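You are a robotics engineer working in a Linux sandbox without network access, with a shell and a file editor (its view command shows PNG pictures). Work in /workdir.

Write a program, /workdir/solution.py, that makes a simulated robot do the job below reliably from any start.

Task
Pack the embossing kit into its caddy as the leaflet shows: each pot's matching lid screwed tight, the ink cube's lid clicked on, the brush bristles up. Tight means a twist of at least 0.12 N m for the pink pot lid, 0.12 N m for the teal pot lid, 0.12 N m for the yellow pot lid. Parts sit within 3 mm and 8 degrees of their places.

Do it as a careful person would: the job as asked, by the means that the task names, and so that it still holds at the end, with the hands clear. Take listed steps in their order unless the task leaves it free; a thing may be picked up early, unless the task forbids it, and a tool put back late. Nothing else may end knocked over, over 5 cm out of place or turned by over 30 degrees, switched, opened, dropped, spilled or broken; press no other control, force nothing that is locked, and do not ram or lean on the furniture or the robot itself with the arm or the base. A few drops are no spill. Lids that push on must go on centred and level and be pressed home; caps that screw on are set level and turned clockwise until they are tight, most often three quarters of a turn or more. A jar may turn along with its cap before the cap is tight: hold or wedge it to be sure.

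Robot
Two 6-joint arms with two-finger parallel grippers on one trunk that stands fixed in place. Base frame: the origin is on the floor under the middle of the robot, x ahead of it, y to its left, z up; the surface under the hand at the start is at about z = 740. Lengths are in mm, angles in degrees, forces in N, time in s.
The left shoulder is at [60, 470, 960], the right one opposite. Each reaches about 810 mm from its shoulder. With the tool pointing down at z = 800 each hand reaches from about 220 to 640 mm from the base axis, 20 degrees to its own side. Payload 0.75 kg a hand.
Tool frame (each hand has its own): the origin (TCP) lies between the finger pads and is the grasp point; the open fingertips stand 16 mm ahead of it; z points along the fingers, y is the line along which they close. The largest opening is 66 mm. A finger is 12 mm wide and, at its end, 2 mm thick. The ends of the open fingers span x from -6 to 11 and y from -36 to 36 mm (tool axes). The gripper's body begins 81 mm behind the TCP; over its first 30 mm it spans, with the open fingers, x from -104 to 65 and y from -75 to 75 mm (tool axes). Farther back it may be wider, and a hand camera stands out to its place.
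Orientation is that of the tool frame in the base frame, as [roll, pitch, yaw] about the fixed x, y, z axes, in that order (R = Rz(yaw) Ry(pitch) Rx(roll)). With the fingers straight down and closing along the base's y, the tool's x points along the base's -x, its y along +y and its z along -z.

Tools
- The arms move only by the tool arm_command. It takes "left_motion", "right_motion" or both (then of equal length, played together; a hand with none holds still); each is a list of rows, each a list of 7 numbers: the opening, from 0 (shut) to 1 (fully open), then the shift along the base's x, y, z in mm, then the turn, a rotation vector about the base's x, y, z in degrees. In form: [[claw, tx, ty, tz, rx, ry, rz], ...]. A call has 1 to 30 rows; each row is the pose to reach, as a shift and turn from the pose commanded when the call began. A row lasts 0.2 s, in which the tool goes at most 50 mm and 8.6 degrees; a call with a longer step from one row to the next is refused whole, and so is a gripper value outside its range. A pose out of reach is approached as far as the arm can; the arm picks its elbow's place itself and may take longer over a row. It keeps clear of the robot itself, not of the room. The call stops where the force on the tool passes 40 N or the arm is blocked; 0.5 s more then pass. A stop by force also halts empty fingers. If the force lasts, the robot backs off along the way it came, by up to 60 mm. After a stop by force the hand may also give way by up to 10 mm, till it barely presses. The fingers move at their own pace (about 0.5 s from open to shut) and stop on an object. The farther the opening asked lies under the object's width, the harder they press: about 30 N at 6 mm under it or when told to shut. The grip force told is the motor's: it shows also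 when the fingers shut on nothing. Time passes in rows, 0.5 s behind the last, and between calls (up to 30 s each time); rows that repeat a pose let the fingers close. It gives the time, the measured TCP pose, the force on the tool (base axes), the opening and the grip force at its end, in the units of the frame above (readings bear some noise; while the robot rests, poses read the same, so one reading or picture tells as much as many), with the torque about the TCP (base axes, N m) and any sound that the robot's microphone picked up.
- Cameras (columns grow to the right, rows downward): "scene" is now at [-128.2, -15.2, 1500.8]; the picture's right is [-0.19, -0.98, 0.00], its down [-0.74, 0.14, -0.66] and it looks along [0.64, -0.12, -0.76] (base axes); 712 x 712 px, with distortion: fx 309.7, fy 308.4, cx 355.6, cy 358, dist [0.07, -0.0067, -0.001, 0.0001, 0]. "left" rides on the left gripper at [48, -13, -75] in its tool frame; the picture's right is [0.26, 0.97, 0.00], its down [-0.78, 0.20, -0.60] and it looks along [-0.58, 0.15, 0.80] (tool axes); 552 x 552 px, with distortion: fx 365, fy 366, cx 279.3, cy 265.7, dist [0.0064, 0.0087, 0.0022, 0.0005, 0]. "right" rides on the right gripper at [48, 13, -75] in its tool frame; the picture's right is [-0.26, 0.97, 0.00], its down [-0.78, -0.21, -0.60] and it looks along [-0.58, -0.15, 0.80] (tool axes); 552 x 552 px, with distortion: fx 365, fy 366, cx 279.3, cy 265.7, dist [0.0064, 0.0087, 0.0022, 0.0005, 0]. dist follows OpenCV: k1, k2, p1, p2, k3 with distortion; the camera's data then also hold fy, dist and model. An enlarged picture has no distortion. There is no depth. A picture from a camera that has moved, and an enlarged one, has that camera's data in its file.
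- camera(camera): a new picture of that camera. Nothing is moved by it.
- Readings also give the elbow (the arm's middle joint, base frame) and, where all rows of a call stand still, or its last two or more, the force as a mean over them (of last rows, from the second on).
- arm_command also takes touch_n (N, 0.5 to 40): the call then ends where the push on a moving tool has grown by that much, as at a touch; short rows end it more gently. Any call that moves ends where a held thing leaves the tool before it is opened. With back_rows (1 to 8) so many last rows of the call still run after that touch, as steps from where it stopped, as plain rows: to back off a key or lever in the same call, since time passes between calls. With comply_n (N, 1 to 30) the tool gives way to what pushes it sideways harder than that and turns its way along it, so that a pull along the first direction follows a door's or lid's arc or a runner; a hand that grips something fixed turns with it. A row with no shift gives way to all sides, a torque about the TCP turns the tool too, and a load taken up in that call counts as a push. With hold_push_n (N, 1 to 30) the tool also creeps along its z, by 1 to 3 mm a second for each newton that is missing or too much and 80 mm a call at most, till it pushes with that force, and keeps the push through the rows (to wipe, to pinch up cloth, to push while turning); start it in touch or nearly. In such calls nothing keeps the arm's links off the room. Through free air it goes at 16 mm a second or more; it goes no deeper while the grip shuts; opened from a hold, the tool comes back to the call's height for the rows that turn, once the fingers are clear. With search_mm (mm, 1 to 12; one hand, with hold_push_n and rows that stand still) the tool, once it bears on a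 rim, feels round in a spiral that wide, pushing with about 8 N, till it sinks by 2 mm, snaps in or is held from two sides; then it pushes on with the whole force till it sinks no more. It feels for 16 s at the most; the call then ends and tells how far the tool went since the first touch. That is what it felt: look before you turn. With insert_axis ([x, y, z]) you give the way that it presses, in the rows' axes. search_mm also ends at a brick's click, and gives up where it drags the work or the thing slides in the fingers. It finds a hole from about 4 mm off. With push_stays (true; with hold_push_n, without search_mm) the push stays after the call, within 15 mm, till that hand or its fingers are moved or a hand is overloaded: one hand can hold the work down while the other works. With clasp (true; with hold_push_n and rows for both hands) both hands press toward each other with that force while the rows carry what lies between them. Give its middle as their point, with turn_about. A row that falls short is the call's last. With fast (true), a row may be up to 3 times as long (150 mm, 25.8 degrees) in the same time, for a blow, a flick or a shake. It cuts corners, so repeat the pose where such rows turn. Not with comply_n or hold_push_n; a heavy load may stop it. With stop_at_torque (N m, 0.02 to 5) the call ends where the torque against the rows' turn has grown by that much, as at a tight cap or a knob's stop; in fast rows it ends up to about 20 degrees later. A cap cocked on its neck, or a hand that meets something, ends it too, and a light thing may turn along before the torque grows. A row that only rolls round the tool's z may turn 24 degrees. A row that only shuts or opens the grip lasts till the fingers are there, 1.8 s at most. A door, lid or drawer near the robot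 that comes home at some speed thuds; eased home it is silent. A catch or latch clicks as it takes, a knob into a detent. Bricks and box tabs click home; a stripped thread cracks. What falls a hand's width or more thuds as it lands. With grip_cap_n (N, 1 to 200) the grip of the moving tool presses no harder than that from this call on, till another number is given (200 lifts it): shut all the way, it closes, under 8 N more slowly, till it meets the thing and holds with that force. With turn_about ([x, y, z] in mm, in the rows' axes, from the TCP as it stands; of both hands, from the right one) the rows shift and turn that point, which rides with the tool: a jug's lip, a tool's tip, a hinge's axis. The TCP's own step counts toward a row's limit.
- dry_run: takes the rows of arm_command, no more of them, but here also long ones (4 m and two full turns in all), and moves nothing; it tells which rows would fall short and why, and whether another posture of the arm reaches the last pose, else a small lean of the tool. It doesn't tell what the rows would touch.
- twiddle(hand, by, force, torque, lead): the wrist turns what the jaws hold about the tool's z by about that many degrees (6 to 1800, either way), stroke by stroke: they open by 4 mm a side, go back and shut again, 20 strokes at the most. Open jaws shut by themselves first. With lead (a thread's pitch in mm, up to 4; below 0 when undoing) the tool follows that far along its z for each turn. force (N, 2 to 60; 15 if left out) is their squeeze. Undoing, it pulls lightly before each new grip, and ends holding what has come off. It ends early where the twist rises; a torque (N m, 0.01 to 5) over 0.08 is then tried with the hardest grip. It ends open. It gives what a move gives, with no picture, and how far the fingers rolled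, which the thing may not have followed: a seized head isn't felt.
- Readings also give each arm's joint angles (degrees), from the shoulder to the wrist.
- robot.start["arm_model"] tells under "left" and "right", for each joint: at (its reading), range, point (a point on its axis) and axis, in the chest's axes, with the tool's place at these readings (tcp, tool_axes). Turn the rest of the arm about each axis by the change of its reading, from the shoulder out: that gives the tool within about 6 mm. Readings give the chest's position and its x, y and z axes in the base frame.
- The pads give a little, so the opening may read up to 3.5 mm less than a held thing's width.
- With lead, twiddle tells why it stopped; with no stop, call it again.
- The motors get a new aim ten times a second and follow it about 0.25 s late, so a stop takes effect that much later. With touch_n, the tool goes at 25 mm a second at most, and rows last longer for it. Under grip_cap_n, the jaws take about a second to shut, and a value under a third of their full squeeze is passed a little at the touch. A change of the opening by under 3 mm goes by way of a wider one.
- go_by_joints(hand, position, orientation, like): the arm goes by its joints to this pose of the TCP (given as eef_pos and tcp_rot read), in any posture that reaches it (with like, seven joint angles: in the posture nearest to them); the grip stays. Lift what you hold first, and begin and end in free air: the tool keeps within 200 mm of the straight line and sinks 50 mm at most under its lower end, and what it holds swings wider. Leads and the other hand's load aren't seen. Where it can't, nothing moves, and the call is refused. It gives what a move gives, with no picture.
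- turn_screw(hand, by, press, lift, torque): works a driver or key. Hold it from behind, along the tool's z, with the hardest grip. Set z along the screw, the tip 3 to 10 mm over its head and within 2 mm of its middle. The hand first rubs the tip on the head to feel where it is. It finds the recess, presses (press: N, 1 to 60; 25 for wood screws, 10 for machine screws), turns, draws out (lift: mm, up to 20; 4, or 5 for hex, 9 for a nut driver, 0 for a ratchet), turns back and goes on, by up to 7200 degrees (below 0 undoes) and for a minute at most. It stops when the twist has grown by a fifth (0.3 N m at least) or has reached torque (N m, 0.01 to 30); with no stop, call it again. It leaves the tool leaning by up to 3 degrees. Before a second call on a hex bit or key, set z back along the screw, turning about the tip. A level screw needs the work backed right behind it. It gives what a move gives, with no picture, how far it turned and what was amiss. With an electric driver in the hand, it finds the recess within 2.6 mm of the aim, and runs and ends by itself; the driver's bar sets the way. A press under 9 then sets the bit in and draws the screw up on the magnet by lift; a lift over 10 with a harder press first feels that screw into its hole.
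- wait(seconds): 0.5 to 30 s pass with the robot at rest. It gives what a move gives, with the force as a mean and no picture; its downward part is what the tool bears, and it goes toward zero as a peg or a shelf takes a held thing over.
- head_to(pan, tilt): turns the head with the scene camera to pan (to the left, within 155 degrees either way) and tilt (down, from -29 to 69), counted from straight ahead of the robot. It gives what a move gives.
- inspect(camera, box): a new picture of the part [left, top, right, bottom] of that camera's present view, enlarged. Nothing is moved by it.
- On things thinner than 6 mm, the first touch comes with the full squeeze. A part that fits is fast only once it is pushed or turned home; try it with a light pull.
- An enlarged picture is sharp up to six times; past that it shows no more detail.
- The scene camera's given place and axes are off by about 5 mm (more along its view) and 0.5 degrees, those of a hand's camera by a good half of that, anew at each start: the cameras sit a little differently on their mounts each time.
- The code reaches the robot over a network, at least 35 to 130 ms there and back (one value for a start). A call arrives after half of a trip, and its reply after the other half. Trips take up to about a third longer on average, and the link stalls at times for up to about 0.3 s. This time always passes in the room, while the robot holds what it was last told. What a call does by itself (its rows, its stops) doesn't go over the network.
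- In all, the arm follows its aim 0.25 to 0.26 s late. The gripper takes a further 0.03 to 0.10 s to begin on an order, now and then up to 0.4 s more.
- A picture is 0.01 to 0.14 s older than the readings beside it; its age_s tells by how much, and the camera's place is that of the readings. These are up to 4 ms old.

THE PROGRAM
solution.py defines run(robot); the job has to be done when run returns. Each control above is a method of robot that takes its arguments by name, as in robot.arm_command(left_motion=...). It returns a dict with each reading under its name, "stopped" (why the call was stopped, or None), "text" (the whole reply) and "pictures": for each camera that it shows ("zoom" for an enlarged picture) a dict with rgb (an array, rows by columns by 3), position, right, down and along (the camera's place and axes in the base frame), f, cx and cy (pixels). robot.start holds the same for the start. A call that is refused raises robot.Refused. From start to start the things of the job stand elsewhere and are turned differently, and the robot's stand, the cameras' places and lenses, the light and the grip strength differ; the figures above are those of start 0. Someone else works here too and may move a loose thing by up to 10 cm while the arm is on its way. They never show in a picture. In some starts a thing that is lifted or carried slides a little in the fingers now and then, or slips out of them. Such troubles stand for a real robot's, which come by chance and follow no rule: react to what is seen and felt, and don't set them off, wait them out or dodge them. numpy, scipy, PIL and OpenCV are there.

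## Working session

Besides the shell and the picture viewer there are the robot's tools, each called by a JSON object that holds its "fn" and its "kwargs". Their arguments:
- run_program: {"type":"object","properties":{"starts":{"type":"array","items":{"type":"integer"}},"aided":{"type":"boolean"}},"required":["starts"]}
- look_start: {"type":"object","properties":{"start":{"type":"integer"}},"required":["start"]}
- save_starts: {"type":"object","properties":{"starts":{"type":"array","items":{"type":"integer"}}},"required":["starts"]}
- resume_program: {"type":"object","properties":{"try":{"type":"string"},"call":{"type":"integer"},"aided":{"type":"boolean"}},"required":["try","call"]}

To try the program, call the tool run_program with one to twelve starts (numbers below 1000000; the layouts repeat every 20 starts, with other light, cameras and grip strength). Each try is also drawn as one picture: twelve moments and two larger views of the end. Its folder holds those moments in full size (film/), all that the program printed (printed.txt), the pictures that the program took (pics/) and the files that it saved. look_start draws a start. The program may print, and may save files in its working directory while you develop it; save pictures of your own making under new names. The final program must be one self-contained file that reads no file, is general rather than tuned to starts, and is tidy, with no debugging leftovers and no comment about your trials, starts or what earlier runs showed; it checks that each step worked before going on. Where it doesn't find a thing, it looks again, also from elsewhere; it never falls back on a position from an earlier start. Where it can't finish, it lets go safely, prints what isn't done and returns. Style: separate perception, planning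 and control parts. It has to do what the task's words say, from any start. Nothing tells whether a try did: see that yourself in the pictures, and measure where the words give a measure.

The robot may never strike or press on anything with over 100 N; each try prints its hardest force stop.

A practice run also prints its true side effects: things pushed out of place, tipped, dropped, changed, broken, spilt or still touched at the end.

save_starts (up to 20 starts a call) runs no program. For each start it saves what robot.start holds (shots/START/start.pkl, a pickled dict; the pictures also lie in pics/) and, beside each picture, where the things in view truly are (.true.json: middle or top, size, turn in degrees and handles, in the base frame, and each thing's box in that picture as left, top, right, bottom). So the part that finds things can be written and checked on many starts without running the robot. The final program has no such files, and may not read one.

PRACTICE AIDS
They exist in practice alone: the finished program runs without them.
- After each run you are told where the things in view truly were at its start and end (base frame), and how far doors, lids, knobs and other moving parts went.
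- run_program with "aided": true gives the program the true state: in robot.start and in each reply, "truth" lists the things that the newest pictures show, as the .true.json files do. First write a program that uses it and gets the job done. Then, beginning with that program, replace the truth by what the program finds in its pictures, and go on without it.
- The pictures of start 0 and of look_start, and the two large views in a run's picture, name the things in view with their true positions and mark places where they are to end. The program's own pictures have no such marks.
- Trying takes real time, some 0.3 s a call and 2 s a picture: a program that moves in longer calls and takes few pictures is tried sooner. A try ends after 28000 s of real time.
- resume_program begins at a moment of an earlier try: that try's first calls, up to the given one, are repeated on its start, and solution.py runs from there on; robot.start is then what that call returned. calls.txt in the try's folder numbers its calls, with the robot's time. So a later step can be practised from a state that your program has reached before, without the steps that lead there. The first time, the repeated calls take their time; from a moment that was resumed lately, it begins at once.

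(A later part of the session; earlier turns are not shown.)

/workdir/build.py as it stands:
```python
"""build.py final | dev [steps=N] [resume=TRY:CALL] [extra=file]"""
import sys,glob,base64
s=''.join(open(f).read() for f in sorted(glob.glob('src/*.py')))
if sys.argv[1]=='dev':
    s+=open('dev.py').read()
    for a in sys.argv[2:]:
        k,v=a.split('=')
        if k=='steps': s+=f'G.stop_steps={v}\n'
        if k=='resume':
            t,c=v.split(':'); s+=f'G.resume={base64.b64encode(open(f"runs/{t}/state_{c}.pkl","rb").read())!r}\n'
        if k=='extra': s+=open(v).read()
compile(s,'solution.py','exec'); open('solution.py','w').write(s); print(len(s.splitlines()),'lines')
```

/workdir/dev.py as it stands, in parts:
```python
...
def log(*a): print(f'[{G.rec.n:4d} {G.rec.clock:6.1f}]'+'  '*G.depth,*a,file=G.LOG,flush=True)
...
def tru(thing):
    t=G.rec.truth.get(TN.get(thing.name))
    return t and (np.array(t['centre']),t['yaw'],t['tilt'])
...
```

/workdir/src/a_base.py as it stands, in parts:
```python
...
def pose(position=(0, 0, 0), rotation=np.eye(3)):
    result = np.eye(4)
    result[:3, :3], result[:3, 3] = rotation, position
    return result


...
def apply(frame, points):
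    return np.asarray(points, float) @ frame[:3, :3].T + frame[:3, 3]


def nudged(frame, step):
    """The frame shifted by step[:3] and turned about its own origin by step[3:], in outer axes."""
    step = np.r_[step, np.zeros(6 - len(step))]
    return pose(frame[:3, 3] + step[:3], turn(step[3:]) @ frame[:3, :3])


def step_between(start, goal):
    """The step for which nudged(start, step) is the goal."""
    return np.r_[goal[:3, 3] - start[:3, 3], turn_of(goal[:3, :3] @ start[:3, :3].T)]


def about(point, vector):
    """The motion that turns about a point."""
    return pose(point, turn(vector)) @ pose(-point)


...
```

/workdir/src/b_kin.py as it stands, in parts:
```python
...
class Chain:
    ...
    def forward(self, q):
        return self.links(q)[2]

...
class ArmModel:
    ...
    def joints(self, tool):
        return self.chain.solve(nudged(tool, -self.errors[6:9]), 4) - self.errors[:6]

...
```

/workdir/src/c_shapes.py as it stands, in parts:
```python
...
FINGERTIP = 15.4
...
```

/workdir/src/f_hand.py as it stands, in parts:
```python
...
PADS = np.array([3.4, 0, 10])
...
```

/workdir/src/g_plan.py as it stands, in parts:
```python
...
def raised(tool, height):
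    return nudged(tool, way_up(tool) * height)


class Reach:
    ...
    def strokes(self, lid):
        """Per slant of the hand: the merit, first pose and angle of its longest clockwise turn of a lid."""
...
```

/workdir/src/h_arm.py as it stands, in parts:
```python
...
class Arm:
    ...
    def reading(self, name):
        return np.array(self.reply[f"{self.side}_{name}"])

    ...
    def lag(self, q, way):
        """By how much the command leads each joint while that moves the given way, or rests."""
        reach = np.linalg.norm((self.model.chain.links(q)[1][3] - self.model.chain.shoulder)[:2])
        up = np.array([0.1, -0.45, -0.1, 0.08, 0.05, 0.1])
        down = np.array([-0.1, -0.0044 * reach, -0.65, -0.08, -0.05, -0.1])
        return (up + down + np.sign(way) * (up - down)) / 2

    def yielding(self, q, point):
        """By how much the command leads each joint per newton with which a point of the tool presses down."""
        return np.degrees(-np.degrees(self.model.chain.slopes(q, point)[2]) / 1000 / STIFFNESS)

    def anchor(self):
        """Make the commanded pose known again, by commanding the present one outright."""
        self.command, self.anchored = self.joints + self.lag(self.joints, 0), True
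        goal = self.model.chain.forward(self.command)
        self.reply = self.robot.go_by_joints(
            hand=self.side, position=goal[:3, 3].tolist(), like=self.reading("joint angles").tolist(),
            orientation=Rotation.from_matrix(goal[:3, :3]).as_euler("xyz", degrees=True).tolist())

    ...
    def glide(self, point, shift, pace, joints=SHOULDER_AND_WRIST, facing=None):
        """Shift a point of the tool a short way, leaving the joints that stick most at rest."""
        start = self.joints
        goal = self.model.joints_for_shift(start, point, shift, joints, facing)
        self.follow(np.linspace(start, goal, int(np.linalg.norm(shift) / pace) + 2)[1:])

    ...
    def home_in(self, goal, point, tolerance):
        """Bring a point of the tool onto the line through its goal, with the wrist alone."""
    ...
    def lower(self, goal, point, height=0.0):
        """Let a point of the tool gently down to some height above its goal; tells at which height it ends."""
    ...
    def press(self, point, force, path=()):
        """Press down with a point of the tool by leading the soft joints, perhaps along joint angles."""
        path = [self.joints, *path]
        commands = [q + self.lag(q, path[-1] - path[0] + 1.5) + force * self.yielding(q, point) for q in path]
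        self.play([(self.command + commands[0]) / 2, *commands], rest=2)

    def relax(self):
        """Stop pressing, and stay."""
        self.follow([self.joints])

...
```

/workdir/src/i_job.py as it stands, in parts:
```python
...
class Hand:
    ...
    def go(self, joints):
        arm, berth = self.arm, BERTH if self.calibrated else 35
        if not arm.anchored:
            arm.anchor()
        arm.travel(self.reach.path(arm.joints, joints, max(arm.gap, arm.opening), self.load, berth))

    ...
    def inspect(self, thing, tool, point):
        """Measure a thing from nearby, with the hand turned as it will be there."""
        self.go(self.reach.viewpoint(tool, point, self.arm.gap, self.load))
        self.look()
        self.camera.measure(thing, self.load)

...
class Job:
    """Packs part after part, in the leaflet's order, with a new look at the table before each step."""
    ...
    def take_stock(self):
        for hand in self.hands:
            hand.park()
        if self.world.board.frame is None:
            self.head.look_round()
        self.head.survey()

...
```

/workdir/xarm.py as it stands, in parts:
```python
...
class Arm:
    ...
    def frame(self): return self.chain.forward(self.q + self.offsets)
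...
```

```bash
cd /workdir && cat src/i_job.py dev.py
```

```text
# ---------------------------------------------------------------- control: what a hand does

THREAD_PITCH = 3.0
LIFT = 24


class Hand:
    """Takes, sets down and fastens parts, guided by its own camera."""

    def __init__(self, robot, world, side):
        self.world, self.arm = world, Arm(robot, side)
        self.camera, self.reach = HandCamera(robot, world, self.arm.model), Reach(world, self.arm.model)
        self.load = self.origin = None
        self.calibrated = False

    def go(self, joints):
        arm, berth = self.arm, BERTH if self.calibrated else 35
        if not arm.anchored:
            arm.anchor()
        arm.travel(self.reach.path(arm.joints, joints, max(arm.gap, arm.opening), self.load, berth))

    def park(self):
        self.arm.opening = OPENING
        if np.abs(self.arm.joints - self.reach.parked).max() > 8:
            self.go(self.reach.parked)

    def look(self):
        """Take a picture, and see in it how the load lies in the fingers by now."""
        self.camera.look(self.arm.gap)
        if self.load:
            self.check_grip(self.load.part)
            self.load = self.load._replace(grasp=self.camera.grasp_on(self.load), cost=0.0)

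    def grips(self, part):
        return -5 < self.arm.gap - part.width < 2.5

    def check_grip(self, part):
        if not self.grips(part):
            raise Setback(f"the {part.name} is not between the fingers")

    def calibrate(self):
        """Look at the caddy in several postures, to learn how the readings differ from the truth."""
        self.camera.sightings, seen = [], 0
        for joints in itertools.islice(self.reach.lookouts(self.world.caddy.frame[:3, 3], 280), 12):
            self.go(joints)
            self.look()
            seen += self.camera.calibrate()
            if seen == 6:
                break
        if seen < 4 or np.abs(self.camera.misses()).max() > 12:
            raise Setback(f"the {self.arm.side} hand's views of the caddy don't agree")
        self.calibrated = True

    def inspect(self, thing, tool, point):
        """Measure a thing from nearby, with the hand turned as it will be there."""
        self.go(self.reach.viewpoint(tool, point, self.arm.gap, self.load))
        self.look()
        self.camera.measure(thing, self.load)

    def posture(self, hold, frame, give, near=None):
        cost, tool = self.reach.posture(hold, frame, give, near)
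        if cost == np.inf:
            raise Setback(f"the hand has no room at the {hold.part.name}")
        return tool

    def close_on(self, part, goal):
        """Bring the fingers down on both sides of a part and grip it."""
        arm, point = self.arm, apply(inverse(goal) @ part.frame, part.grip)
        arm.opening = part.width + SLACK
        self.go(self.reach.joints(raised(goal, 14)))
        arm.home_in(goal, point, 0.8)
        if arm.lower(goal, point) > 4:
            raise Setback(f"the fingers don't get down beside the {part.name}")
        arm.grip(0)
        self.check_grip(part)

    def let_go(self, part):
        self.load = None
        self.arm.relax()
        self.arm.grip(part.width + SLACK)
        self.arm.glide(PADS, way_up(self.arm.tool) * 20, 6)

    def pick(self, hold):
        part, arm = hold.part, self.arm
        goal = self.posture(hold, part.frame, TAKING)
        self.inspect(part, goal, apply(part.frame, part.grip))
        if self.world.sits(part):
            return
        self.close_on(part, self.posture(hold, part.frame, TAKING, goal))
        self.load = hold._replace(grasp=inverse(squared_up(inverse(arm.tool) @ part.frame, part)))
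        part.frame, part.loose = None, part.under is not None
        arm.glide(PADS, Z * LIFT, 5)
        self.origin = arm.joints
        self.look()

    def hover(self, rest, goal, height):
        """Hold the load above a pose, however it has slid in the fingers; tells the tool's pose down there."""
        for _ in range(4):
            grasp = self.load.grasp
            goal = self.posture(self.load, rest, LEAVING, goal)
            self.go(self.reach.joints(raised(goal, height)))
            self.look()
            if np.linalg.norm(step_between(grasp, self.load.grasp)) < 3:
                return goal @ inverse(grasp) @ self.load.grasp
        raise Setback(f"the {self.load.part.name} keeps sliding in the fingers")

    def put(self, rest=None):
        """Set the load down in a pose, or else in its place, which is measured first."""
        world, arm, part = self.world, self.arm, self.load.part
        goal = self.posture(self.load, world.place_of(part) if rest is None else rest, LEAVING)
        if rest is None:
            self.inspect(part.under or world.caddy, goal, apply(world.place_of(part), part.foot + Z * part.entry))
            rest = part.under.frame @ pose(part.place - part.under.place) if part.under else world.place_of(part)
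        goal = self.hover(rest, goal, part.entry + 10)
        foot = apply(inverse(self.load.grasp), part.foot)
        arm.lower(goal, foot, part.entry + 5)
        arm.home_in(goal, foot, 0.4)
        arm.heard = ""
        for radius in (2, 3.5, 5, None):
            if arm.lower(goal, foot) < min(part.entry - 3, 5):
                break
            if radius is None:
                raise Setback(f"the {part.name} does not go in")
            arm.rub(goal, foot, radius)
        if part.loose:
            arm.press(foot, 4)
        part.frame = rest
        self.let_go(part)

    def put_back(self):
        """Set the load down where it was taken from."""
        self.go(self.origin)
        self.arm.glide(PADS, -Z * (LIFT - 2), 4)
        self.let_go(self.load.part)

    def click_on(self, lid, hold):
        """Press the ink cube's lid home."""
        goal = self.posture(hold, lid.frame, 0)
        self.inspect(lid, goal, lid.frame[:3, 3])
        self.close_on(lid, self.posture(hold, lid.frame, 0, goal))
        self.arm.press(PADS, 12)
        self.let_go(lid)
        if not any(sound in self.arm.heard for sound in ("snap", "click")):
            raise Setback(f"the {lid.name} has not clicked")
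        lid.loose = False

    def twist(self, lid, angle, force):
        """Turn a gripped lid clockwise while pressing on it; tells the torque that is read at the end."""
        arm, start, axis = self.arm, self.arm.tool, lid.frame[:3, 3]
        tools = [nudged(about(axis, -Z * share) @ start, -Z * THREAD_PITCH * share / 360)
                 for share in np.linspace(0, angle, int(angle / 7) + 2)[1:]]
        arm.press(apply(inverse(start), axis), force, map(self.reach.joints, tools))
        self.check_grip(lid)
        return (arm.reading("moment") + np.cross(arm.tool[:3, 3] - axis, arm.reading("ft_force")) / 1000)[2]

    def screw_on(self, lid, first, stroke):
        """Screw a lid tight, stroke by stroke. The pressure on it keeps the pot from turning along."""
        turned, grasp = 0, nudged(first, -lid.frame[:3, 3])
        while turned < 640:
            self.inspect(lid, first, lid.frame[:3, 3])
            if not self.world.sits(lid):
                raise Setback(f"the {lid.name} is askew")
            self.close_on(lid, nudged(grasp, lid.frame[:3, 3]))
            count = int(np.ceil(stroke / 60))
            for _ in range(count):
                force = 6 if turned < 330 else min(13, 0.55 * self.arm.reading("gripper_force"))
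                self.twist(lid, stroke / count, force)
                turned += stroke / count
            self.let_go(lid)
        lid.loose = False

    def recover(self):
        """Get clear of whatever the hand is at, keeping a load that is still well held."""
        arm = self.arm
        if self.load and not self.grips(self.load.part):
            self.load = None
        if not self.load and arm.opening == 0:
            arm.relax()
            arm.grip(min(arm.gap + SLACK, OPENING))
        if self.reach.room([arm.tool], self.reach.balls(arm.gap, self.load)).min() < BERTH:
            arm.glide(PADS, way_up(arm.tool) * 25, 6)


# ---------------------------------------------------------------- control: the job

class Job:
    """Packs part after part, in the leaflet's order, with a new look at the table before each step."""

    MOST_STEPS = 12     # for one part

    def __init__(self, robot):
        self.robot, self.world = robot, World()
        self.head = HeadCamera(robot, self.world)
        self.hands = [Hand(robot, self.world, side) for side in ("left", "right")]
        self.hand_of = {hand.reach: hand for hand in self.hands}
        self.steps = Counter()

    def undone(self):
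        return [part for part in self.world.parts if part.loose or not self.world.sits(part)]

    def next_part(self):
        undone = self.undone()
        return next((part for part in undone if self.steps[part] < self.MOST_STEPS and part.under not in undone), None)

    def take_stock(self):
        for hand in self.hands:
            hand.park()
        if self.world.board.frame is None:
            self.head.look_round()
        self.head.survey()

    def hunt(self, part):
        """Look for a part with the hands' cameras, from all round the board."""
        for x, y in grid((0, 170, -170), (0, 250, -250, 450, -450)):
            point = self.world.board.frame[:3, 3] + [x, y, 0]
            hand, other = self.hands[::1 if point[1] > 0 else -1]
            for joints in itertools.islice(hand.reach.lookouts(point, 350), 1):
                other.park()
                hand.go(joints)
                hand.look()
                part.frame = find(self.world, hand.camera.clear_view(), part)
                if part.frame is not None:
                    return hand.park()
        self.steps[part] += self.MOST_STEPS // 2
        raise Setback(f"the {part.name} is nowhere to be seen")

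    def carry(self, part):
        """Bring a part to its place, or to a spot from where the next move can."""
        holds = usable(all_holds(part, self.hand_of), part.frame, TAKING)
        if not holds:
            raise Setback(f"no hand can get at the {part.name}")
        hold, rest = route(self.world, self.hand_of, holds)
        hand = self.hand_of[hold.reach]
        hand.pick(hold)
        if hand.load:
            hand.put(rest)

    def carry_on(self, hand):
        """Try again to set down a load; after two tries it is put aside, to be gripped afresh."""
        self.steps[hand] += 1
        if self.steps[hand] > 4:
            return hand.put_back()
        hand.go(hand.origin)
        self.head.find_caddy(self.head.look_closely())
        hand.look()
        hand.put(route(self.world, self.hand_of, [hand.load], self.steps[hand] <= 2)[1])

    def fasten(self, lid):
        if lid.round:
            strokes = [(*stroke, hand) for hand in self.hands for stroke in hand.reach.strokes(lid)]
            for _, first, angle, hand in sorted(strokes, key=lambda stroke: -stroke[0]):
                return hand.screw_on(lid, first, angle)
        else:
            for hold in usable(all_holds(lid, self.hand_of), lid.frame, 0):
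                return self.hand_of[hold.reach].click_on(lid, hold)
        raise Setback(f"no hand can fasten the {lid.name}")

    def step(self):
        """Do the next thing there is to do; tells whether there was one."""
        for hand in self.hands:
            hand.recover()
            if hand.load:
                self.carry_on(hand)
                return True
            self.steps[hand] = 0
        self.take_stock()
        for hand in self.hands:
            if not hand.calibrated:
                hand.calibrate()
                return True
        part = self.next_part()
        if part:
            self.steps[part] += 1
            if part.frame is None:
                self.hunt(part)
            if not self.world.sits(part):
                self.carry(part)
            elif part.loose:
                self.fasten(part)
        return part is not None

    def run(self):
        for _ in range(100):
            try:
                if not self.step():
                    break
            except (Setback, self.robot.Refused) as setback:
                print(f"Setback: {setback}")
        undone = ", ".join(part.name for part in self.undone())
        print(f"Not done: {undone}." if undone else "The kit is packed.")


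def run(robot):
    Job(robot).run()


# ======== development harness (not part of the final program)
import pickle, time as _time, traceback, base64
np.set_printoptions(precision=2,suppress=True,linewidth=220)
TN={'caddy':'kit caddy','board':'embossing kit project board','leaflet':'embossing kit leaflet','basket':'shirt basket','brush stand':'brush stand','brush':'dusting brush','ink cube':'mini ink cube','ink cube lid':'ink cube lid'}
for _c in POWDERS: TN[_c+' pot']=_c+' powder pot'; TN[_c+' lid']=_c+' pot lid'
class G: rec=None; depth=0; LOG=None; job=None; save=True; hook=None; stop_steps=None; resume=None
def log(*a): print(f'[{G.rec.n:4d} {G.rec.clock:6.1f}]'+'  '*G.depth,*a,file=G.LOG,flush=True)
class Rec:
    def __init__(s,robot):
        s.r=robot; s.start=robot.start; s.Refused=robot.Refused; s.n=0; s.truth={}; s.f=open('rec.pkl','wb') if G.save else None; s.clock=0; G.rec=s; s.note('start',{},robot.start)
    def note(s,name,kw,r):
        for t in r.get('truth',[]): s.truth[t['name']]=t
        s.clock=r.get('clock',s.clock)
        if s.f:
            d=dict(r); d['pictures']={k:dict(p,rgb=None) for k,p in r.get('pictures',{}).items()}
            pickle.dump((name,kw,d),s.f); s.f.flush()
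        extra=[l for l in r['text'].split('\n') if not l.startswith(('stops so','clock','left_','right_','chest','head','left joints','right joints'))]
        if name not in('camera','inspect','start') and extra: log('>>',extra)
    def __getattr__(s,name):
        def call(**kw):
            s.n+=1
            try: r=getattr(s.r,name)(**kw)
            except s.Refused as e:
                if s.f: pickle.dump((name,kw,{'refused':str(e),'pictures':{}}),s.f)
                raise
            s.note(name,kw,r); return r
        return call
def tru(thing):
    t=G.rec.truth.get(TN.get(thing.name))
    return t and (np.array(t['centre']),t['yaw'],t['tilt'])
def in_caddy(thing):
    t,c=tru(thing),tru(G.job.world.caddy)
    if not t or not c: return None
    return turn(-Z*c[1])@(t[0]-c[0])
def err(thing,frame=None):
    frame=thing.frame if frame is None else frame
    if frame is None: return 'None'
    t=tru(thing); s=f'at {frame[:3,3].round(1)} lean {lean(frame):.1f}'
    if not t: return s
    if thing is G.job.world.caddy or G.job.world.caddy.frame is None: return s+f' yaw {np.degrees(np.arctan2(frame[1,0],frame[0,0])):.1f} TRUE {t}'
    return s+f' ERR {(apply(inverse(G.job.world.caddy.frame),frame[:3,3])-in_caddy(thing)).round(1)} tilt {t[2]}'
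def show(v):
    if isinstance(v,Thing): return v.name
    if isinstance(v,Hold): return f'Hold({v.part.name},{v.reach.model.side},pitch {np.degrees(np.arctan2(v.grasp[2,0],-v.grasp[2,2])):.0f},cost {v.cost:.1f})'
    if isinstance(v,Hand): return v.arm.side
    if isinstance(v,np.ndarray): return f'<{v[:3,3].round(1)} lean {lean(v):.0f}>' if v.shape==(4,4) else str(v.round(2)) if v.size<8 else f'array{v.shape}'
    if isinstance(v,float): return f'{v:.3f}'
    if isinstance(v,(tuple,list)): return '('+', '.join(map(show,v[:4]))+')'
    return str(v)[:40]
def trace(cls,name,after=None,quiet=False):
    f=getattr(cls,name)
    def g(self,*a,**k):
        if not quiet: log(name,getattr(self,'side',show(self) if isinstance(self,Hand) else ''),*map(show,a))
        G.depth+=1; t=_time.process_time()
        try: r=f(self,*a,**k)
        except Setback as e:
            if not hasattr(e,'told'): e.told=1; log('!!',name,e)
            raise
        finally: G.depth-=1
        if after: log('  =',name,after(self,r,*a),f'({_time.process_time()-t:.1f}s)')
        if G.hook: G.hook(name,self,r,*a)
        return r
    setattr(cls,name,g)
def state(job):
    return dict(things={t.name:(t.frame,{k:v for k,v in vars(t).items() if k in('loose','turned')}) for t in job.world.things},head=(job.head.wide.frame,job.head.gain),
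        hands=[(h.arm.model.errors,h.arm.command,h.arm.opening,h.arm.anchored,h.camera.gains,h.calibrated,h.origin,h.load and (h.load.part.name,h.load.grasp)) for h in job.hands],
        replies=[dict(h.arm.reply,pictures={}) for h in job.hands],
        start={k:({c:dict(p,rgb=p['rgb'].shape) for c,p in v.items()} if k=='pictures' else v) for k,v in job.robot.start.items()})
def restore(robot,st):
    now=robot.start
    robot.start=dict(st['start'],pictures={c:dict(p,rgb=np.full(p['rgb'],100,'u1')) for c,p in st['start']['pictures'].items()})
    job=Job(robot); named={t.name:t for t in job.world.things}
    for n,(f,d) in st['things'].items(): named[n].frame=f; vars(named[n]).update(d)
    job.head.wide.frame,job.head.gain=st['head']
    for h,s in zip(job.hands,st['hands']):
        h.arm.model.errors,h.arm.command,h.arm.opening,h.arm.anchored,h.camera.gains,h.calibrated,h.origin,l=s; h.arm.reply=now
        h.load=l and Hold(named[l[0]],h.reach,l[1])
    for h,r in zip(job.hands,st.get('replies',[])): h.arm.reply=r
    return job
def instrument():
    global fit_thing
    ft=fit_thing
    def fit_thing(*a,**k):
        G.fit=ft(*a,**k); G.fits.append(G.fit); del G.fits[:-12]; return G.fit
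    G.fits=[]
    fq=lambda f:f'sup {f.support:.2f} like {f.likeness:.2f} shown {f.shown:.2f} doubt {f.doubt:.2f}'
    for n in('carry','carry_on','fasten','hunt'): trace(Job,n)
    for n in('calibrate','pick','put','hover','click_on','screw_on','put_back'): trace(Hand,n)
    trace(Hand,'go',lambda s,r,q:f'{s.arm.side} q {q.round(0)} miss {(s.arm.joints-q).round(2)}',True)
    trace(Hand,'close_on',lambda s,r,p,g,*a:f'miss {step_between(g,s.arm.tool).round(1)} gap {s.arm.gap} force {s.arm.reading("gripper_force")} true {tru(p)}',True)
    trace(Hand,'let_go',lambda s,r,p:f'true {tru(p)} in caddy {in_caddy(p)}',True)
    trace(Hand,'twist',lambda s,r,l,*a:f'{show(a)} -> {show(r)} F {s.arm.reading("ft_force")} M {s.arm.reading("moment")} gap {s.arm.gap} z {s.arm.tool[2,3]:.1f} q {s.arm.joints.round(0)} lid {tru(l)} pot {tru(l.under)}',True)
    trace(Arm,'home_in',lambda s,r,g,p,t:f'miss {(apply(s.tool,p)-apply(g,p)).round(2)}',True)
    trace(Arm,'lower',lambda s,r,g,p,*a:f'{a} left {r:.1f} miss {(apply(s.tool,p)-apply(g,p)).round(2)} turn {step_between(g,s.tool)[3:].round(1)} F {s.reading("ft_force")}',True)
    trace(Arm,'press',lambda s,r,p,f,*a:f'{f:.1f} at {apply(s.tool,p).round(1)} F {s.reading("ft_force")}',True)
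    trace(HandCamera,'measure',lambda s,r,t,*a:f'{t.name} {fq(G.fit)} {err(t)}',True)
    trace(HandCamera,'grasp_on',lambda s,r,l:f'change {step_between(inverse(l.grasp),inverse(r)).round(1)} sup {[round(float(f.support),2) for f in G.fits[-5:]]} {err(l.part,s.tool@inverse(r))}',True)
    trace(HandCamera,'calibrate',lambda s,r:f'{r} {fq(G.fit)} errors {s.model.errors.round(1)} worst {np.abs(s.misses()).max() if s.sightings else 0:.1f}',True)
    trace(HeadCamera,'survey',lambda s,r:''.join(f'\n{"":20}{t.name:13} {"sits" if t in s.world.parts and s.world.sits(t) else "    "} {err(t)}' for t in [s.world.caddy,s.world.stand,*s.world.parts]),True)
    step=Job.step
    def step2(self):
        if G.save: pickle.dump(state(self),open(f'state_{G.rec.n}.pkl','wb'))
        if G.stop_steps is not None:
            G.stop_steps-=1
            if G.stop_steps<0: return False
        log('STEP'); return step(self)
    Job.step=step2
def run(robot):
    G.LOG=G.LOG or open('log.txt','w'); instrument(); rec=Rec(robot)
    try:
        G.job=restore(rec,pickle.loads(base64.b64decode(G.resume))) if G.resume else Job(rec)
        G.job.run()
    except Exception:
        log(traceback.format_exc()); print(traceback.format_exc()[-700:])
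    print('calls',rec.n,'clock',rec.clock,'cpu',round(_time.process_time()))
```

```bash
cd /workdir && cat replay.py ov.py lg.sh ed.py rec.py; echo ------; cat t1.py tl.py; echo -----; cat x/e2.py; ls runs shots
```

```text
"""offline replay of a recorded try up to a call; then G.job is the program's state"""
exec(open('tl.py').read())
exec(compile(open('dev.py').read(),'dev.py','exec'))
class Done(BaseException): pass
class Replay:
    class Refused(Exception): pass
    def __init__(s,calls,first,last): s.calls=calls; s.n=first; s.last=last; s.start=next(c[2] for c in calls[first::-1] if 'left_tcp_rot' in c[2])
    def __getattr__(s,name):
        def call(**kw):
            s.n+=1
            if s.n>s.last or s.n>=len(s.calls): raise Done()
            n,k,r=s.calls[s.n]
            while n!=name and n=='arm_command': s.n+=1; G.rec.n+=1; n,k,r=s.calls[s.n]
            if n!=name:
                if name=='arm_command': s.n-=1; G.rec.n-=1; return next(c[2] for c in s.calls[s.n::-1] if c[0] in('arm_command','start'))
                print('DIVERGED at',s.n,n,name); raise Done()
            if 'refused' in r: raise s.Refused(r['refused'])
            return r
        return call
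_inst=False
def replay(d,last,first=None,out=None):
    """run from the last saved state at or before first (default: before last) up to call last"""
    global _inst
    if not _inst: instrument(); _inst=True
    calls=load(d); G.save=False; G.LOG=out or open('/dev/null','w'); G.depth=0
    ns=sorted(int(f.split('_')[-1][:-4]) for f in glob.glob(f'runs/{d}/state_*.pkl'))
    first=max(n for n in ns if n<=(last-1 if first is None else first))
    rec=Rec(Replay(calls,first,last)); rec.n=first
    for c in calls[:first+1]:
        for t in c[2].get('truth',[]): rec.truth[t['name']]=t
    G.job=restore(rec,pickle.load(open(f'runs/{d}/state_{first}.pkl','rb'))) if first else Job(rec)
    try: G.job.run()
    except Done: pass
    return G.job
"""ov.py try call... : hand pictures with the program's beliefs drawn in -> v/o.png"""
exec(open('replay.py').read())
d=sys.argv[1]; calls=load(d); ims=[]
for c in map(int,sys.argv[2:]):
    job=replay(d,c); side=calls[c][1]['camera']; h=job.hands[side=='right']; cam=h.camera; v=cam.view; s=1.4
    im=canvas(v,s)
    for t in job.world.besides(job.world.board,job.world.platform,job.world.leaflet,job.world.basket):
        if apply(inverse(v.frame),t.frame[:3,3])[2]>20: draw(v,t,t.frame,im,job.world.besides(t,job.world.board),s=s)
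    if h.load: draw(v,h.load.part,cam.tool@inverse(h.load.grasp),im,col=(0,0,255),s=s,r=20)
    for u in v.pixels(apply(cam.tool,finger_edges(cam.gap,apply(inverse(cam.tool),v.eye))[:,:3])): cv2.circle(im,tuple((u*s).astype(int).tolist()),1,(255,255,0),-1)
    cv2.putText(im,str(c),(5,25),0,.8,(255,255,255),2); ims.append(im)
n=min(len(ims),2 if len(ims)<5 else 3)
while len(ims)%n: ims.append(ims[0]*0)
cv2.imwrite('v/o.png',np.vstack([np.hstack(ims[i:i+n]) for i in range(0,len(ims),n)]))
#!/bin/bash
# lg.sh try from to [extra exclude pattern]
awk -v a=$2 -v b=$3 '/^\[/{n=substr($0,2,4)+0} n>=a&&n<=b' runs/$1/log.txt | grep -v -E "= go |^ {20}|= survey|${4:-XXXX}" | sed -E 's/^\[ *([0-9]+) +[0-9.]+\] */\1 /; s/\(0\.[0-9]s\)//; s/array//g; s/  +/ /g; s/\[ /[/g' | cut -c1-${W:-200}
def sub(f,a,b):
    f='src/'+f; s=open(f).read(); assert s.count(a)==1,(f,a,s.count(a)); open(f,'w').write(s.replace(a,b))
def cut(f,a,b,new):
    f='src/'+f; s=open(f).read(); assert s.count(a)==1,(f,a,s.count(a)); i=s.index(a); j=len(s) if b is None else s.index(b,i+1); open(f,'w').write(s[:i]+new+s[j:])
import pickle,cv2,numpy as np,glob
class Pic(dict):
    def __getitem__(s,k):
        v=dict.__getitem__(s,k)
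        if k=='rgb' and isinstance(v,str): return cv2.imread(v)[:,:,::-1]
        return v
def load(d):
    out=[]; f=open(f'runs/{d}/rec.pkl','rb')
    files=sorted(glob.glob(f'runs/{d}/pics/*.png'),key=lambda p:int(p.split('/')[-1].split('_')[0]))
    while True:
        try: n,kw,r=pickle.load(f)
        except Exception: return out
        for k,p in r['pictures'].items():
            if p['rgb'] is None:
                fn=next((x for x in files if x.endswith(f'_{k}.png')),None)
                if fn: files.remove(fn)
                r['pictures'][k]=Pic(p,rgb=fn)
            else: p['rgb']=cv2.imdecode(p['rgb'],1)[:,:,::-1]
        out.append((n,kw,r))
------
from tl import *
import tl
Q={}
_bf=tl.best_fit
def bf(w,v,th,g,l):
    t0=time.time(); f=_bf(w,v,th,g,l)
    if f.quality>=Q.get(th.name,Fit(None)).quality: Q[th.name]=f
    return f
tl.best_fit=bf
rows=[]
for s in map(int,sys.argv[1:]):
    R=load(f'014_start{s}'); T={t['name']:t for n,k,r in R for t in r.get('truth',[])}; Q.clear()
    class Rb: start=R[0][2]
    w=World(); H=HeadCamera(Rb,w); P=[r['pictures']['zoom'] for n,k,r in R if n=='inspect']
    full=[r['pictures']['scene'] for n,k,r in R if n=='camera'][0]
    H.picture=lambda *a: full if len(a)==1 else stitched([P[0],P[2],P[1]])
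    t0=time.time(); c0=H.wide.frame; H.look_round(); t1=time.time(); v=H.look_closely()
    try: H.survey(v)
    except Setback as e: print(e)
    print('==',s,'round %.1f survey %.1f'%(t1-t0,time.time()-t1),'cam',step_between(c0,H.wide.frame))
    d0=np.r_[np.median([(th.frame[:3,3]-T[TN[th.name]]['centre'])[:2] for th in w.parts if th.frame is not None],0),0]
    for th in w.things[1:]:
        t=T.get(TN[th.name]); f=Q.get(th.name,Fit(None))
        if t and (f.quality<.7 or th.frame is None or np.linalg.norm(th.frame[:3,3]-t['centre']-d0)>2.5 or t['tilt']): print(f'{th.name:13s}','NOT FOUND' if th.frame is None else '%s lean %.1f/%d'%(th.frame[:3,3]-t['centre']-d0,lean(th.frame),t['tilt']),'sup %.2f like %.2f shown %.2f doubt %.2f'%(f.support,f.likeness,f.shown,f.doubt))
    im=canvas(v)
    for th in w.besides(w.platform): draw(v,th,th.frame,im,w.besides(th,w.board))
    cv2.imwrite(f'v/s{s}.png',im)
    pickle.dump({t.name:t.frame for t in w.things},open(f'/tmp/w{s}.pkl','wb'))
    row=[]
    for th in w.parts:
        l,t,r,b=square_around(v.placed(v.frame),np.zeros((1,3))) if 0 else (lambda u:(u[0]-52,u[1]-52,u[0]+52,u[1]+52))(v.pixels(T[TN[th.name]]['centre']+d0).astype(int))
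        c=View(dict(rgb=v.rgb[t:b,l:r],f=v.focal[0],cx=v.centre[0]-l,cy=v.centre[1]-t),v.frame); a=canvas(c,2)
        if th.frame is not None: draw(c,th,th.frame,a,w.besides(th,w.board),s=2)
        row.append(np.vstack([a,cv2.resize(PAL[v.colours[t:b,l:r]],(208,80),interpolation=0)]))
    cv2.imwrite(f'v/r{s}.png',np.hstack(row))
import glob,time,sys,pickle
for _f in sorted(glob.glob('src/*.py')): exec(compile(open(_f).read(),_f,'exec'))
from rec import load
np.set_printoptions(precision=2,suppress=True,linewidth=200)
TN={'caddy':'kit caddy','board':'embossing kit project board','leaflet':'embossing kit leaflet','basket':'shirt basket','brush stand':'brush stand','brush':'dusting brush','ink cube':'mini ink cube','ink cube lid':'ink cube lid'}
for c in POWDERS: TN[c+' pot']=c+' powder pot'; TN[c+' lid']=c+' pot lid'
def canvas(view,s=1): return cv2.resize(np.clip(view.rgb,0,255).astype('u1')[:,:,::-1].copy(),None,fx=s,fy=s,interpolation=cv2.INTER_CUBIC)
def draw(view,thing,frame,im,others=(),col=(0,255,0),s=1,r=10):
    e=in_view(view,frame,thing.edges(apply(inverse(frame),view.eye)),others)
    for u in view.pixels(apply(frame,e[:,:3])): cv2.circle(im,tuple(((u+.5)*s*16-8).astype(int).tolist()),r,col,-1,cv2.LINE_AA,4)
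PAL=np.array([[0,0,255],[180,60,230],[150,150,0],[0,220,255],[0,0,0],[255,255,255],[150,150,150],[20,40,90],[50,80,200],[110,160,200],[140,110,70],[0,80,0]],'u1')
-----
def xrun(self):
    self.take_stock(); w=self.world; lid=w.lids[0]
    hand=self.hands[1]; arm=hand.arm
    _,first,stroke=max(hand.reach.strokes(lid),key=lambda s:s[0]); grasp=nudged(first,-lid.frame[:3,3])
    r0=tru(lid)[1]-tru(lid.under)[1]
    S=dict(used=999)
    def regrip():
        if arm.opening==0: hand.let_go(lid)
        hand.inspect(lid,first,lid.frame[:3,3]); hand.close_on(lid,nudged(grasp,lid.frame[:3,3]+Z)); S['used']=0
    def tw(angle,force,thr,pace=2.5,F=0,tilt=0):
        if S['used']+angle>245 or arm.gap<40: regrip()
        start,axis=arm.tool,lid.frame[:3,3]; point=apply(inverse(start),axis); q6=arm.joints[5]
        arm.press(point,force); m0=arm.reading('moment')[2]; start=arm.tool; axis=apply(start,point)
        rad=unit((axis-arm.model.chain.shoulder)*[1,1,0])
        t0=np.degrees(np.arcsin(start[2,1]))
        ss=np.r_[np.zeros(4 if F or tilt else 0),np.linspace(0,angle,int(angle/pace)+1)[1:]]; ks=np.minimum((np.arange(len(ss))+1)/3,1)
        qs=[hand.reach.joints(about(axis,-Z*s)@start@about(point+Z*38,X*k*(t0-tilt)*(tilt!=0))) for s,k in zip(ss,ks)]
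        cmds=[q+arm.lag(q,1)+force*arm.yielding(q,point)+k*F*np.degrees(np.degrees(rad@arm.model.chain.slopes(q,point)[:3])/1000/STIFFNESS) for q,k in zip(qs,ks)]
        a0=arm.model.chain.forward(arm.command)
        rows=[[0,*map(float,step_between(a0,arm.model.chain.forward(c)))] for c in cmds]
        arm.reply=arm.robot.arm_command(right_motion=rows,**({'stop_at_torque':thr} if thr else {}))
        st=arm.reply['stopped']; arm.command=arm.joints if st else cmds[-1]
        d=arm.joints[5]-q6; S['used']+=d
        log(f'TW P {force} F {F} T {tilt} q6 {arm.joints[5]:.0f} thr {thr} {"STOP" if st else "free"} turned {d:.1f} rel {(r0-tru(lid)[1]+tru(lid.under)[1])%360} M {m0} {arm.reading("moment")[2]} Fz {arm.reading("ft_force")[2]} gap {arm.gap} z {arm.tool[2,3]:.1f} {tru(lid)} {tru(w.caddy)[0][:2]}')
        if st: arm.anchor()
        return st
    while (r0-tru(lid)[1]+tru(lid.under)[1])%360<290: tw(60,5,.04,7)
    while not 30<(r0-tru(lid)[1]+tru(lid.under)[1])%360<200: tw(20,12,.04,7)
    tw(40,5,None)
    for P,F in ((9,5),(9,-5),(9,9),(9,-9),(5,-6),(5,6)):
        regrip()
        for k in range(5):
            if tw(40,P,.15,2.5,F): tw(25,1,None,6)
    for T in (4,8,11):
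        regrip()
        for k in range(2): tw(20,4,.15,2.5,0,T)
    hand.let_go(lid)
Job.run=xrun
runs:
002_start0
003_start0
004_start13
004_start4
005_start13
005_start4
006_start4
007_start13
008_start13
009_start13
010_start13
011_start13
012_start13
013_start13
014_start0
014_start1
014_start3
014_start5
014_start7
014_start9
015_start13
016_start13
017_start13
018_start13
019_start13
020_start13
021_start13
022_start13

shots:
0
1
10
11
12
13
14
15
16
17
18
19
2
3
4
5
6
7
8
9
```

```bash
cd /workdir && ./lg.sh 019_start13 0 260 'go |calibrate|lower|home_in' | cut -c1-230 | head -150
```

```text
0 STEP
27 STEP
49 STEP
54 carry pink pot
54 pick left Hold(pink pot,left,pitch -10,cost 0.4)
56 !! measure the pink pot is not where it was
56 STEP
60 carry pink pot
60 pick left Hold(pink pot,left,pitch -10,cost 0.3)
62 = measure pink pot sup 0.88 like 0.65 shown 1.00 doubt 0.01 at [417.9 228.9 773.2] lean 0.0 ERR [0.2 -0.9 0.2] tilt 0 
69 = close_on miss [-0. -0.1 -1.4 0.4 -0. 0.1] gap 38.6 force 20.3 true (([417., 227., 773.]), 134.0, 0) 
71 = grasp_on change [-1.4 0. -1.2 -0. -0.2 -0. ] sup [0.88, 0.88, 0.88, 0.32, 0.21] at [417.9 229.3 795.7] lean 0.4 ERR [0.5 -0.7 0.7] tilt 1 
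71 put left None
73 = grasp_on change [0.6 0. 3.4 0. 0.1 -0. ] sup [0.87, 0.86, 0.87, 0.34, 0.3] at [336.7 -74.7 871.6] lean 0.4 ERR [0. 1.4 1.8] tilt 0 
73 = measure caddy sup 0.94 like 0.56 shown 0.44 doubt 0.00 at [394.3 -25.9 760.6] lean 0.1 yaw 63.5 TRUE (([392., -27., 760.]), 63.0, 0) 
73 hover left <[335.3 -74.7 780.4] lean 0> <[335.9 -75.2 788.8] lean 171> 25
75 = grasp_on change [0.1 -0. -0. 0. 0.1 -0. ] sup [0.87, 0.87, 0.87, 0.36, 0.23] at [334. -73.2 804.2] lean 0.2 ERR [0.8 1.1 0.8] tilt 0 
86 STEP
92 carry teal pot
92 pick left Hold(teal pot,left,pitch 0,cost 0.1)
94 = measure teal pot sup 0.78 like 0.23 shown 1.00 doubt 0.00 at [542. 237.2 773.1] lean 0.0 ERR [-0.4 -0.8 0.1] tilt 0 
99 = close_on miss [-0.3 0.3 -1. 0.7 0.4 0. ] gap 38.7 force 20.7 true (([541., 236., 773.]), -179.0, 0) 
101 = grasp_on change [-0.3 0.1 -0.8 0.2 0.1 -0. ] sup [0.8, 0.8, 0.8, 0.32, 0.29] at [542.3 238. 794. ] lean 0.4 ERR [-0.8 -0.3 1. ] tilt 0 
101 put left None
102 >> ['stopped in row 12 (left hand): the held thing left the tool; the commanded pose is now the measured one']
102 STEP
109 carry teal pot
109 pick left Hold(teal pot,left,pitch 0,cost 0.1)
111 = measure teal pot sup 0.78 like 0.06 shown 1.00 doubt 0.00 at [520. 154.5 773.1] lean 0.0 ERR [-0.1 -0.2 0.1] tilt 0 
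119 = close_on miss [-1.3 0.3 -2.9 0.6 0.6 0. ] gap 38.5 force 20.0 true (([519., 153., 773.]), 168.0, 0) 
121 = grasp_on change [-0.9 0. -1.1 -0. -0.1 0. ] sup [0.84, 0.84, 0.84, 0.25, 0.25] at [519.5 154.7 792.4] lean 0.1 ERR [-1.1 -0.2 1.5] tilt 0 
121 put left None
123 = grasp_on change [-0. 0. 0. -0.1 0.1 0. ] sup [0.91, 0.91, 0.91, 0.23, 0.37] at [374.2 -21.8 871.9] lean 0.2 ERR [-1. -0. 1.] tilt 0 
123 = measure caddy sup 0.92 like 0.40 shown 0.51 doubt 0.00 at [394.8 -26.3 760.3] lean 0.2 yaw 63.3 TRUE (([392., -27., 760.]), 63.0, 0) 
123 hover left <[367.1 -12.3 780.3] lean 0> <[367.6 -13. 787.2] lean 179> 25
125 = grasp_on change [1.5 -0.1 -0.9 0.1 1.9 -0. ] sup [0.91, 0.91, 0.5, 0.24, 0.3] at [364.3 -10.1 802.8] lean 2.7 ERR [0.6 1.9 1.6] tilt 1 
135 STEP
141 carry yellow pot
141 pick left Hold(yellow pot,left,pitch 0,cost 0.0)
143 = measure yellow pot sup 0.88 like 0.57 shown 1.00 doubt 0.00 at [558.2 323.9 773.1] lean 0.0 ERR [-0.9 -5.2 -0.1] tilt 0 
150 = close_on miss [0.4 0.6 -1.9 0.1 0.4 -0. ] gap 38.6 force 19.6 true (([558., 323., 773.]), 79.0, 0) 
152 = grasp_on change [-0.9 0.1 -1.3 -0.1 -0.1 -0. ] sup [0.93, 0.93, 0.41, 0.2, 0.25] at [557.8 325. 793.5] lean 0.2 ERR [-1.4 -3.9 1.3] tilt 0 
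152 put left None
154 = grasp_on change [0. -0. -0. -0. -0. -0.] sup [0.96, 0.96, 0.96, 0.96, 0.28] at [407.1 33.1 873.3] lean 0.2 ERR [-0.6 -0.4 1.3] tilt 0 
154 = measure caddy sup 0.90 like 0.77 shown 0.30 doubt 0.00 at [392.9 -30.4 759.8] lean 0.0 yaw 63.7 TRUE (([390., -32., 760.]), 63.0, 0) 
154 hover left <[396.1 46.1 779.8] lean 0> <[397.4 43.9 787.3] lean 179> 25
156 = grasp_on change [0. -0. -0. -0. -0. -0.] sup [0.92, 0.92, 0.92, 0.92, 0.32] at [395.3 44.6 806.5] lean 0.4 ERR [-0.7 -0.8 1.6] tilt 1 
168 STEP
174 carry pink lid
174 pick right Hold(pink lid,right,pitch -20,cost 0.9)
177 = measure pink lid sup 0.97 like 0.98 shown 1.00 doubt 0.00 at [542.8 -56.4 755.1] lean 0.0 ERR [-1.8 -0.4 0.3] tilt 0 
183 = close_on miss [-0.9 1.1 -0.2 -0.6 0.4 0. ] gap 41.6 force 20.1 true (([539., -57., 756.]), 97.0, 0) 
185 = grasp_on change [-0.2 -0.3 -0.4 -0.2 -1. 0.1] sup [0.91, 0.91, 0.91, 0.46, 0.23] at [540.7 -57.2 771.6] lean 0.2 ERR [-1.6 -0.2 -0.2] tilt 1 
185 put right None
187 = grasp_on change [-0.3 0.1 0.7 0.1 1. -0. ] sup [0.91, 0.41, 0.91, 0.34, 0.91] at [320.3 -78.9 899.6] lean 1.7 ERR [1.2 -0.3 -0.1] tilt 2 
187 = measure pink pot sup 0.87 like 0.74 shown 0.83 doubt 0.00 at [334.2 -78.9 780.3] lean 1.3 ERR [0.4 0.6 0.5] tilt 0 
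187 hover right <[334.5 -79.3 801.3] lean 1> <[334.2 -79.6 812.3] lean 162> 19
189 = grasp_on change [0.2 -0. 0.3 -0.1 -1.4 0. ] sup [0.84, 0.59, 0.82, 0.52, 0.34] at [334.8 -78.8 821.7] lean 1.3 ERR [0.8 0.1 -0. ] tilt 1 
199 = press 4.0 at [334.2 -77.7 798.1] F [0.4 0.4 7.5] 
202 STEP
207 fasten pink lid
207 screw_on right pink lid <[330.6 -78. 813.6] lean 180> 240
210 = measure pink lid sup 0.95 like 0.95 shown 1.00 doubt 0.00 at [332.6 -78.5 804.8] lean 1.6 ERR [-0.2 0.2 0.1] tilt 0 
219 = close_on miss [0.1 -0.7 -1.1 -1. -0.3 0.1] gap 41.9 force 19.8 true (([330., -80., 805.]), 55.0, 0) 
220 = press 6.0 at [332.5 -78.9 804.6] F [-4.6 -8.1 7.5] 
220 = twist (60.000, 6) -> 0.087 F [-4.6 -8.1 7.5] M [0.39 -0.13 0.06] gap 41.9 z 814.0 q [56. 36. 85. -3. 61. -62.] lid (([329., -80., 804.]), -5.0, 1) pot (([329., -80., 780.]), 151.0, 1) 
221 = press 6.0 at [332. -79.7 804.7] F [-1.9 -4.5 9.1] 
221 = twist (60.000, 6) -> 0.092 F [-1.9 -4.5 9.1] M [-0.13 0.11 0.09] gap 41.9 z 813.8 q [56. 36. 85. -2. 61. -3.] lid (([328., -81., 804.]), -64.0, 2) pot (([328., -81., 780.]), 150.0, 2) 
222 = press 6.0 at [333.1 -79.3 803.9] F [0.8 0.1 10.3] 
222 = twist (60.000, 6) -> 0.110 F [0.8 0.1 10.3] M [0.04 0.03 0.11] gap 41.8 z 812.9 q [56. 36. 85. -2. 61. 56.] lid (([329., -80., 803.]), -124.0, 1) pot (([329., -80., 780.]), 148.0, 1) 
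223 = press 6.0 at [332. -78.9 798.9] F [5.9 8.2 9.2] 
223 = twist (60.000, 6) -> 0.079 F [5.9 8.2 9.2] M [-0.23 0.21 0.06] gap 41.5 z 806.9 q [55. 36. 86. -1. 60. 115.] lid (([329., -79., 803.]), -178.0, 0) pot (([329., -79., 780.]), 147.0, 0) 
229 = measure pink lid sup 0.94 like 0.95 shown 1.00 doubt 0.00 at [331.7 -78.7 803.2] lean 0.7 ERR [-1.7 0.5 0.5] tilt 0 
238 = close_on miss [0.7 0.6 0.4 -1. -1.1 0. ] gap 41.5 force 19.7 true (([329., -79., 803.]), -178.0, 0) 
239 = press 6.0 at [331.3 -78.2 802.6] F [-6.5 -11.4 6.6] 
239 = twist (60.000, 6) -> 0.071 F [-6.5 -11.4 6.6] M [0.31 -0.07 0.04] gap 41.1 z 813.4 q [57. 37. 84. -3. 62. -62.] lid (([329., -80., 802.]), 123.0, 0) pot (([329., -80., 780.]), 145.0, 0) 
240 = press 6.0 at [331.2 -79.1 802.9] F [1.5 -0.4 8.5] 
240 = twist (60.000, 6) -> 0.046 F [1.5 -0.4 8.5] M [-0.24 0.12 0.05] gap 41.1 z 813.1 q [56. 37. 84. -2. 62. -4.] lid (([328., -80., 802.]), 63.0, 1) pot (([329., -81., 780.]), 142.0, 1) 
241 = press 10.7 at [332.1 -78.8 801.7] F [9. 10.3 16.6] 
241 = twist (60.000, 10.670) -> 0.090 F [9. 10.3 16.6] M [-0.27 0.18 0.05] gap 41.0 z 811.6 q [55. 36. 85. -1. 61. 55.] lid (([328., -80., 801.]), 5.0, 0) pot (([328., -80., 780.]), 141.0, 0) 
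242 = press 10.7 at [331.8 -78.4 801.1] F [8.3 10.1 15. ] 
242 = twist (60.000, 10.670) -> 0.096 F [8.3 10.1 15. ] M [-0.11 0.28 0.06] gap 40.9 z 809.5 q [55. 35. 87. -1. 58. 115.] lid (([328., -79., 801.]), -51.0, 0) pot (([328., -79., 780.]), 121.0, 0) 
248 = measure pink lid sup 0.96 like 0.94 shown 0.99 doubt 0.00 at [331.2 -78.9 802.1] lean 1.2 ERR [-1.6 -0. 1.4] tilt 0 
259 = close_on miss [0.1 1.1 -1.4 -0.8 -0.1 -0. ] gap 40.9 force 19.6 true (([329., -79., 801.]), -52.0, 0) 
260 = press 10.8 at [330.6 -79.6 801.6] F [-1. -3.4 12.6] 
260 = twist (60.000, 10.780) -> 0.136 F [-1. -3.4 12.6] M [-0.11 -0.13 0.13] gap 40.8 z 810.7 q [56. 36. 85. -3. 61. -62.] lid (([328., -81., 801.]), -111.0, 0) pot (([328., -81., 780.]), 61.0, 0) 
```

```bash
cd /workdir && cat > x/e3.py <<'EOF'
def xrun(self):
    self.take_stock(); w=self.world; lid=w.lids[0]
    hand=self.hands[1]; arm=hand.arm
    _,first,stroke=max(hand.reach.strokes(lid),key=lambda s:s[0]); grasp=nudged(first,-lid.frame[:3,3])
    r0=tru(lid)[1]-tru(lid.under)[1]
    S=dict(used=999,down=False); TIP=np.array([3.4,0,FINGERTIP])
    def up():
        if S['down']: arm.relax(); arm.glide(PADS,Z*15,6); S['down']=False
    def regrip():
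        up()
        arm.opening=60
        hand.inspect(lid,first,lid.frame[:3,3])
        goal=pose(lid.frame[:3,3]+Z*6,first[:3,:3])@pose(-TIP)
        arm.opening=33
        hand.go(hand.reach.joints(raised(goal,8))); arm.home_in(goal,TIP,.6); arm.lower(goal,TIP); S['used']=0; S['down']=True
    rel=lambda:(r0-tru(lid)[1]+tru(lid.under)[1])%360
    def tw(angle,force,thr,pace=2.5):
        if S['used']+angle>245: regrip()
        point=TIP; q6=arm.joints[5]; l0=tru(lid)[1]; p0=tru(lid.under)[1]
        arm.press(point,force); m0=arm.reading('moment')[2]; start=arm.tool; axis=apply(start,point)
        ss=np.linspace(0,angle,int(angle/pace)+1)[1:]
        qs=[hand.reach.joints(about(axis,-Z*s)@start) for s in ss]
        cmds=[q+arm.lag(q,1)+force*arm.yielding(q,point) for q in qs]
        a0=arm.model.chain.forward(arm.command)
        rows=[[arm.opening/66,*map(float,step_between(a0,arm.model.chain.forward(c)))] for c in cmds]
        arm.reply=arm.robot.arm_command(right_motion=rows,**({'stop_at_torque':thr} if thr else {}))
        st=arm.reply['stopped']; arm.command=arm.joints if st else cmds[-1]
        d=arm.joints[5]-q6; S['used']+=d
        log(f'TW P {force} q6 {arm.joints[5]:.0f} thr {thr} {"STOP" if st else "free"} turned {d:.1f} lid {(l0-tru(lid)[1])%360} pot {(p0-tru(lid.under)[1]+9)%360-9} rel {rel()} M {m0} {arm.reading("moment")[2]} F {arm.reading("ft_force")} gap {arm.gap} tip {apply(arm.tool,TIP).round(1)} {tru(lid)} {tru(w.caddy)[0][:2]} {tru(w.caddy)[1]}')
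        if st: arm.anchor()
        return st
    for k in range(6): tw(60,8,.04,7)
    for k in range(6):
        if tw(20,8,.04,5): break
    for P,thr in ((16,.1),(16,.13),(16,.15),(22,.15),(22,.17),(22,.19),(22,.22),(26,.2),(26,.23)):
        if tw(25,P,thr): 
            S['used']=999
    up()
Job.run=xrun
EOF
python build.py dev resume=019_start13:202 extra=x/e3.py
```

```text
1847 lines
```

{"fn": "resume_program", "kwargs": {"try": "019_start13", "call": 202, "aided": true}}

```text
start 13: the program ran to its end; ended at 611 s after 119 calls; force stops 0; side effects: none; picture: runs/023_start13/film.png
truly, at the start (base frame, mm): kit caddy middle [392.0, -27.0, 760.0], turned 63.0 degrees; pink powder pot middle [340.0, 238.0, 773.0], turned 127.0 degrees; teal powder pot middle [540.0, 236.0, 773.0], turned -179.0 degrees; yellow powder pot middle [556.0, 323.0, 773.0], turned 79.0 degrees; mini ink cube middle [329.0, 176.0, 763.0], turned 87.0 degrees; dusting brush middle [455.0, -347.0, 803.0], turned 90.0 degrees; pink pot lid middle [540.0, -58.0, 755.0], turned 98.0 degrees; teal pot lid middle [599.0, -298.0, 753.0], turned 22.0 degrees; yellow pot lid middle [322.0, -259.0, 755.0], turned 35.0 degrees; ink cube lid middle [450.0, -261.0, 755.0], turned -169.0 degrees; embossing kit project board middle [438.0, -32.0, 744.0], turned -90.0 degrees; brush stand middle [455.0, -347.0, 760.0], turned -90.0 degrees
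truly, at the end (base frame, mm): kit caddy middle [386.0, -34.0, 760.0], turned 62.0 degrees; pink powder pot middle [326.0, -82.0, 780.0], turned 4.0 degrees; teal powder pot middle [359.0, -19.0, 780.0], turned 150.0 degrees; yellow powder pot middle [392.0, 42.0, 780.0], turned 37.0 degrees; mini ink cube middle [329.0, 175.0, 763.0], turned 87.0 degrees; dusting brush middle [455.0, -347.0, 803.0], turned 90.0 degrees; pink pot lid middle [326.0, -82.0, 801.0], turned 177.0 degrees; teal pot lid middle [599.0, -298.0, 753.0], turned 22.0 degrees; yellow pot lid middle [321.0, -260.0, 755.0], turned 35.0 degrees; ink cube lid middle [449.0, -261.0, 755.0], turned -169.0 degrees; embossing kit project board middle [438.0, -32.0, 744.0], turned -90.0 degrees; brush stand middle [455.0, -347.0, 760.0], turned -90.0 degrees
calls 119 clock 611.3 cpu 3
```

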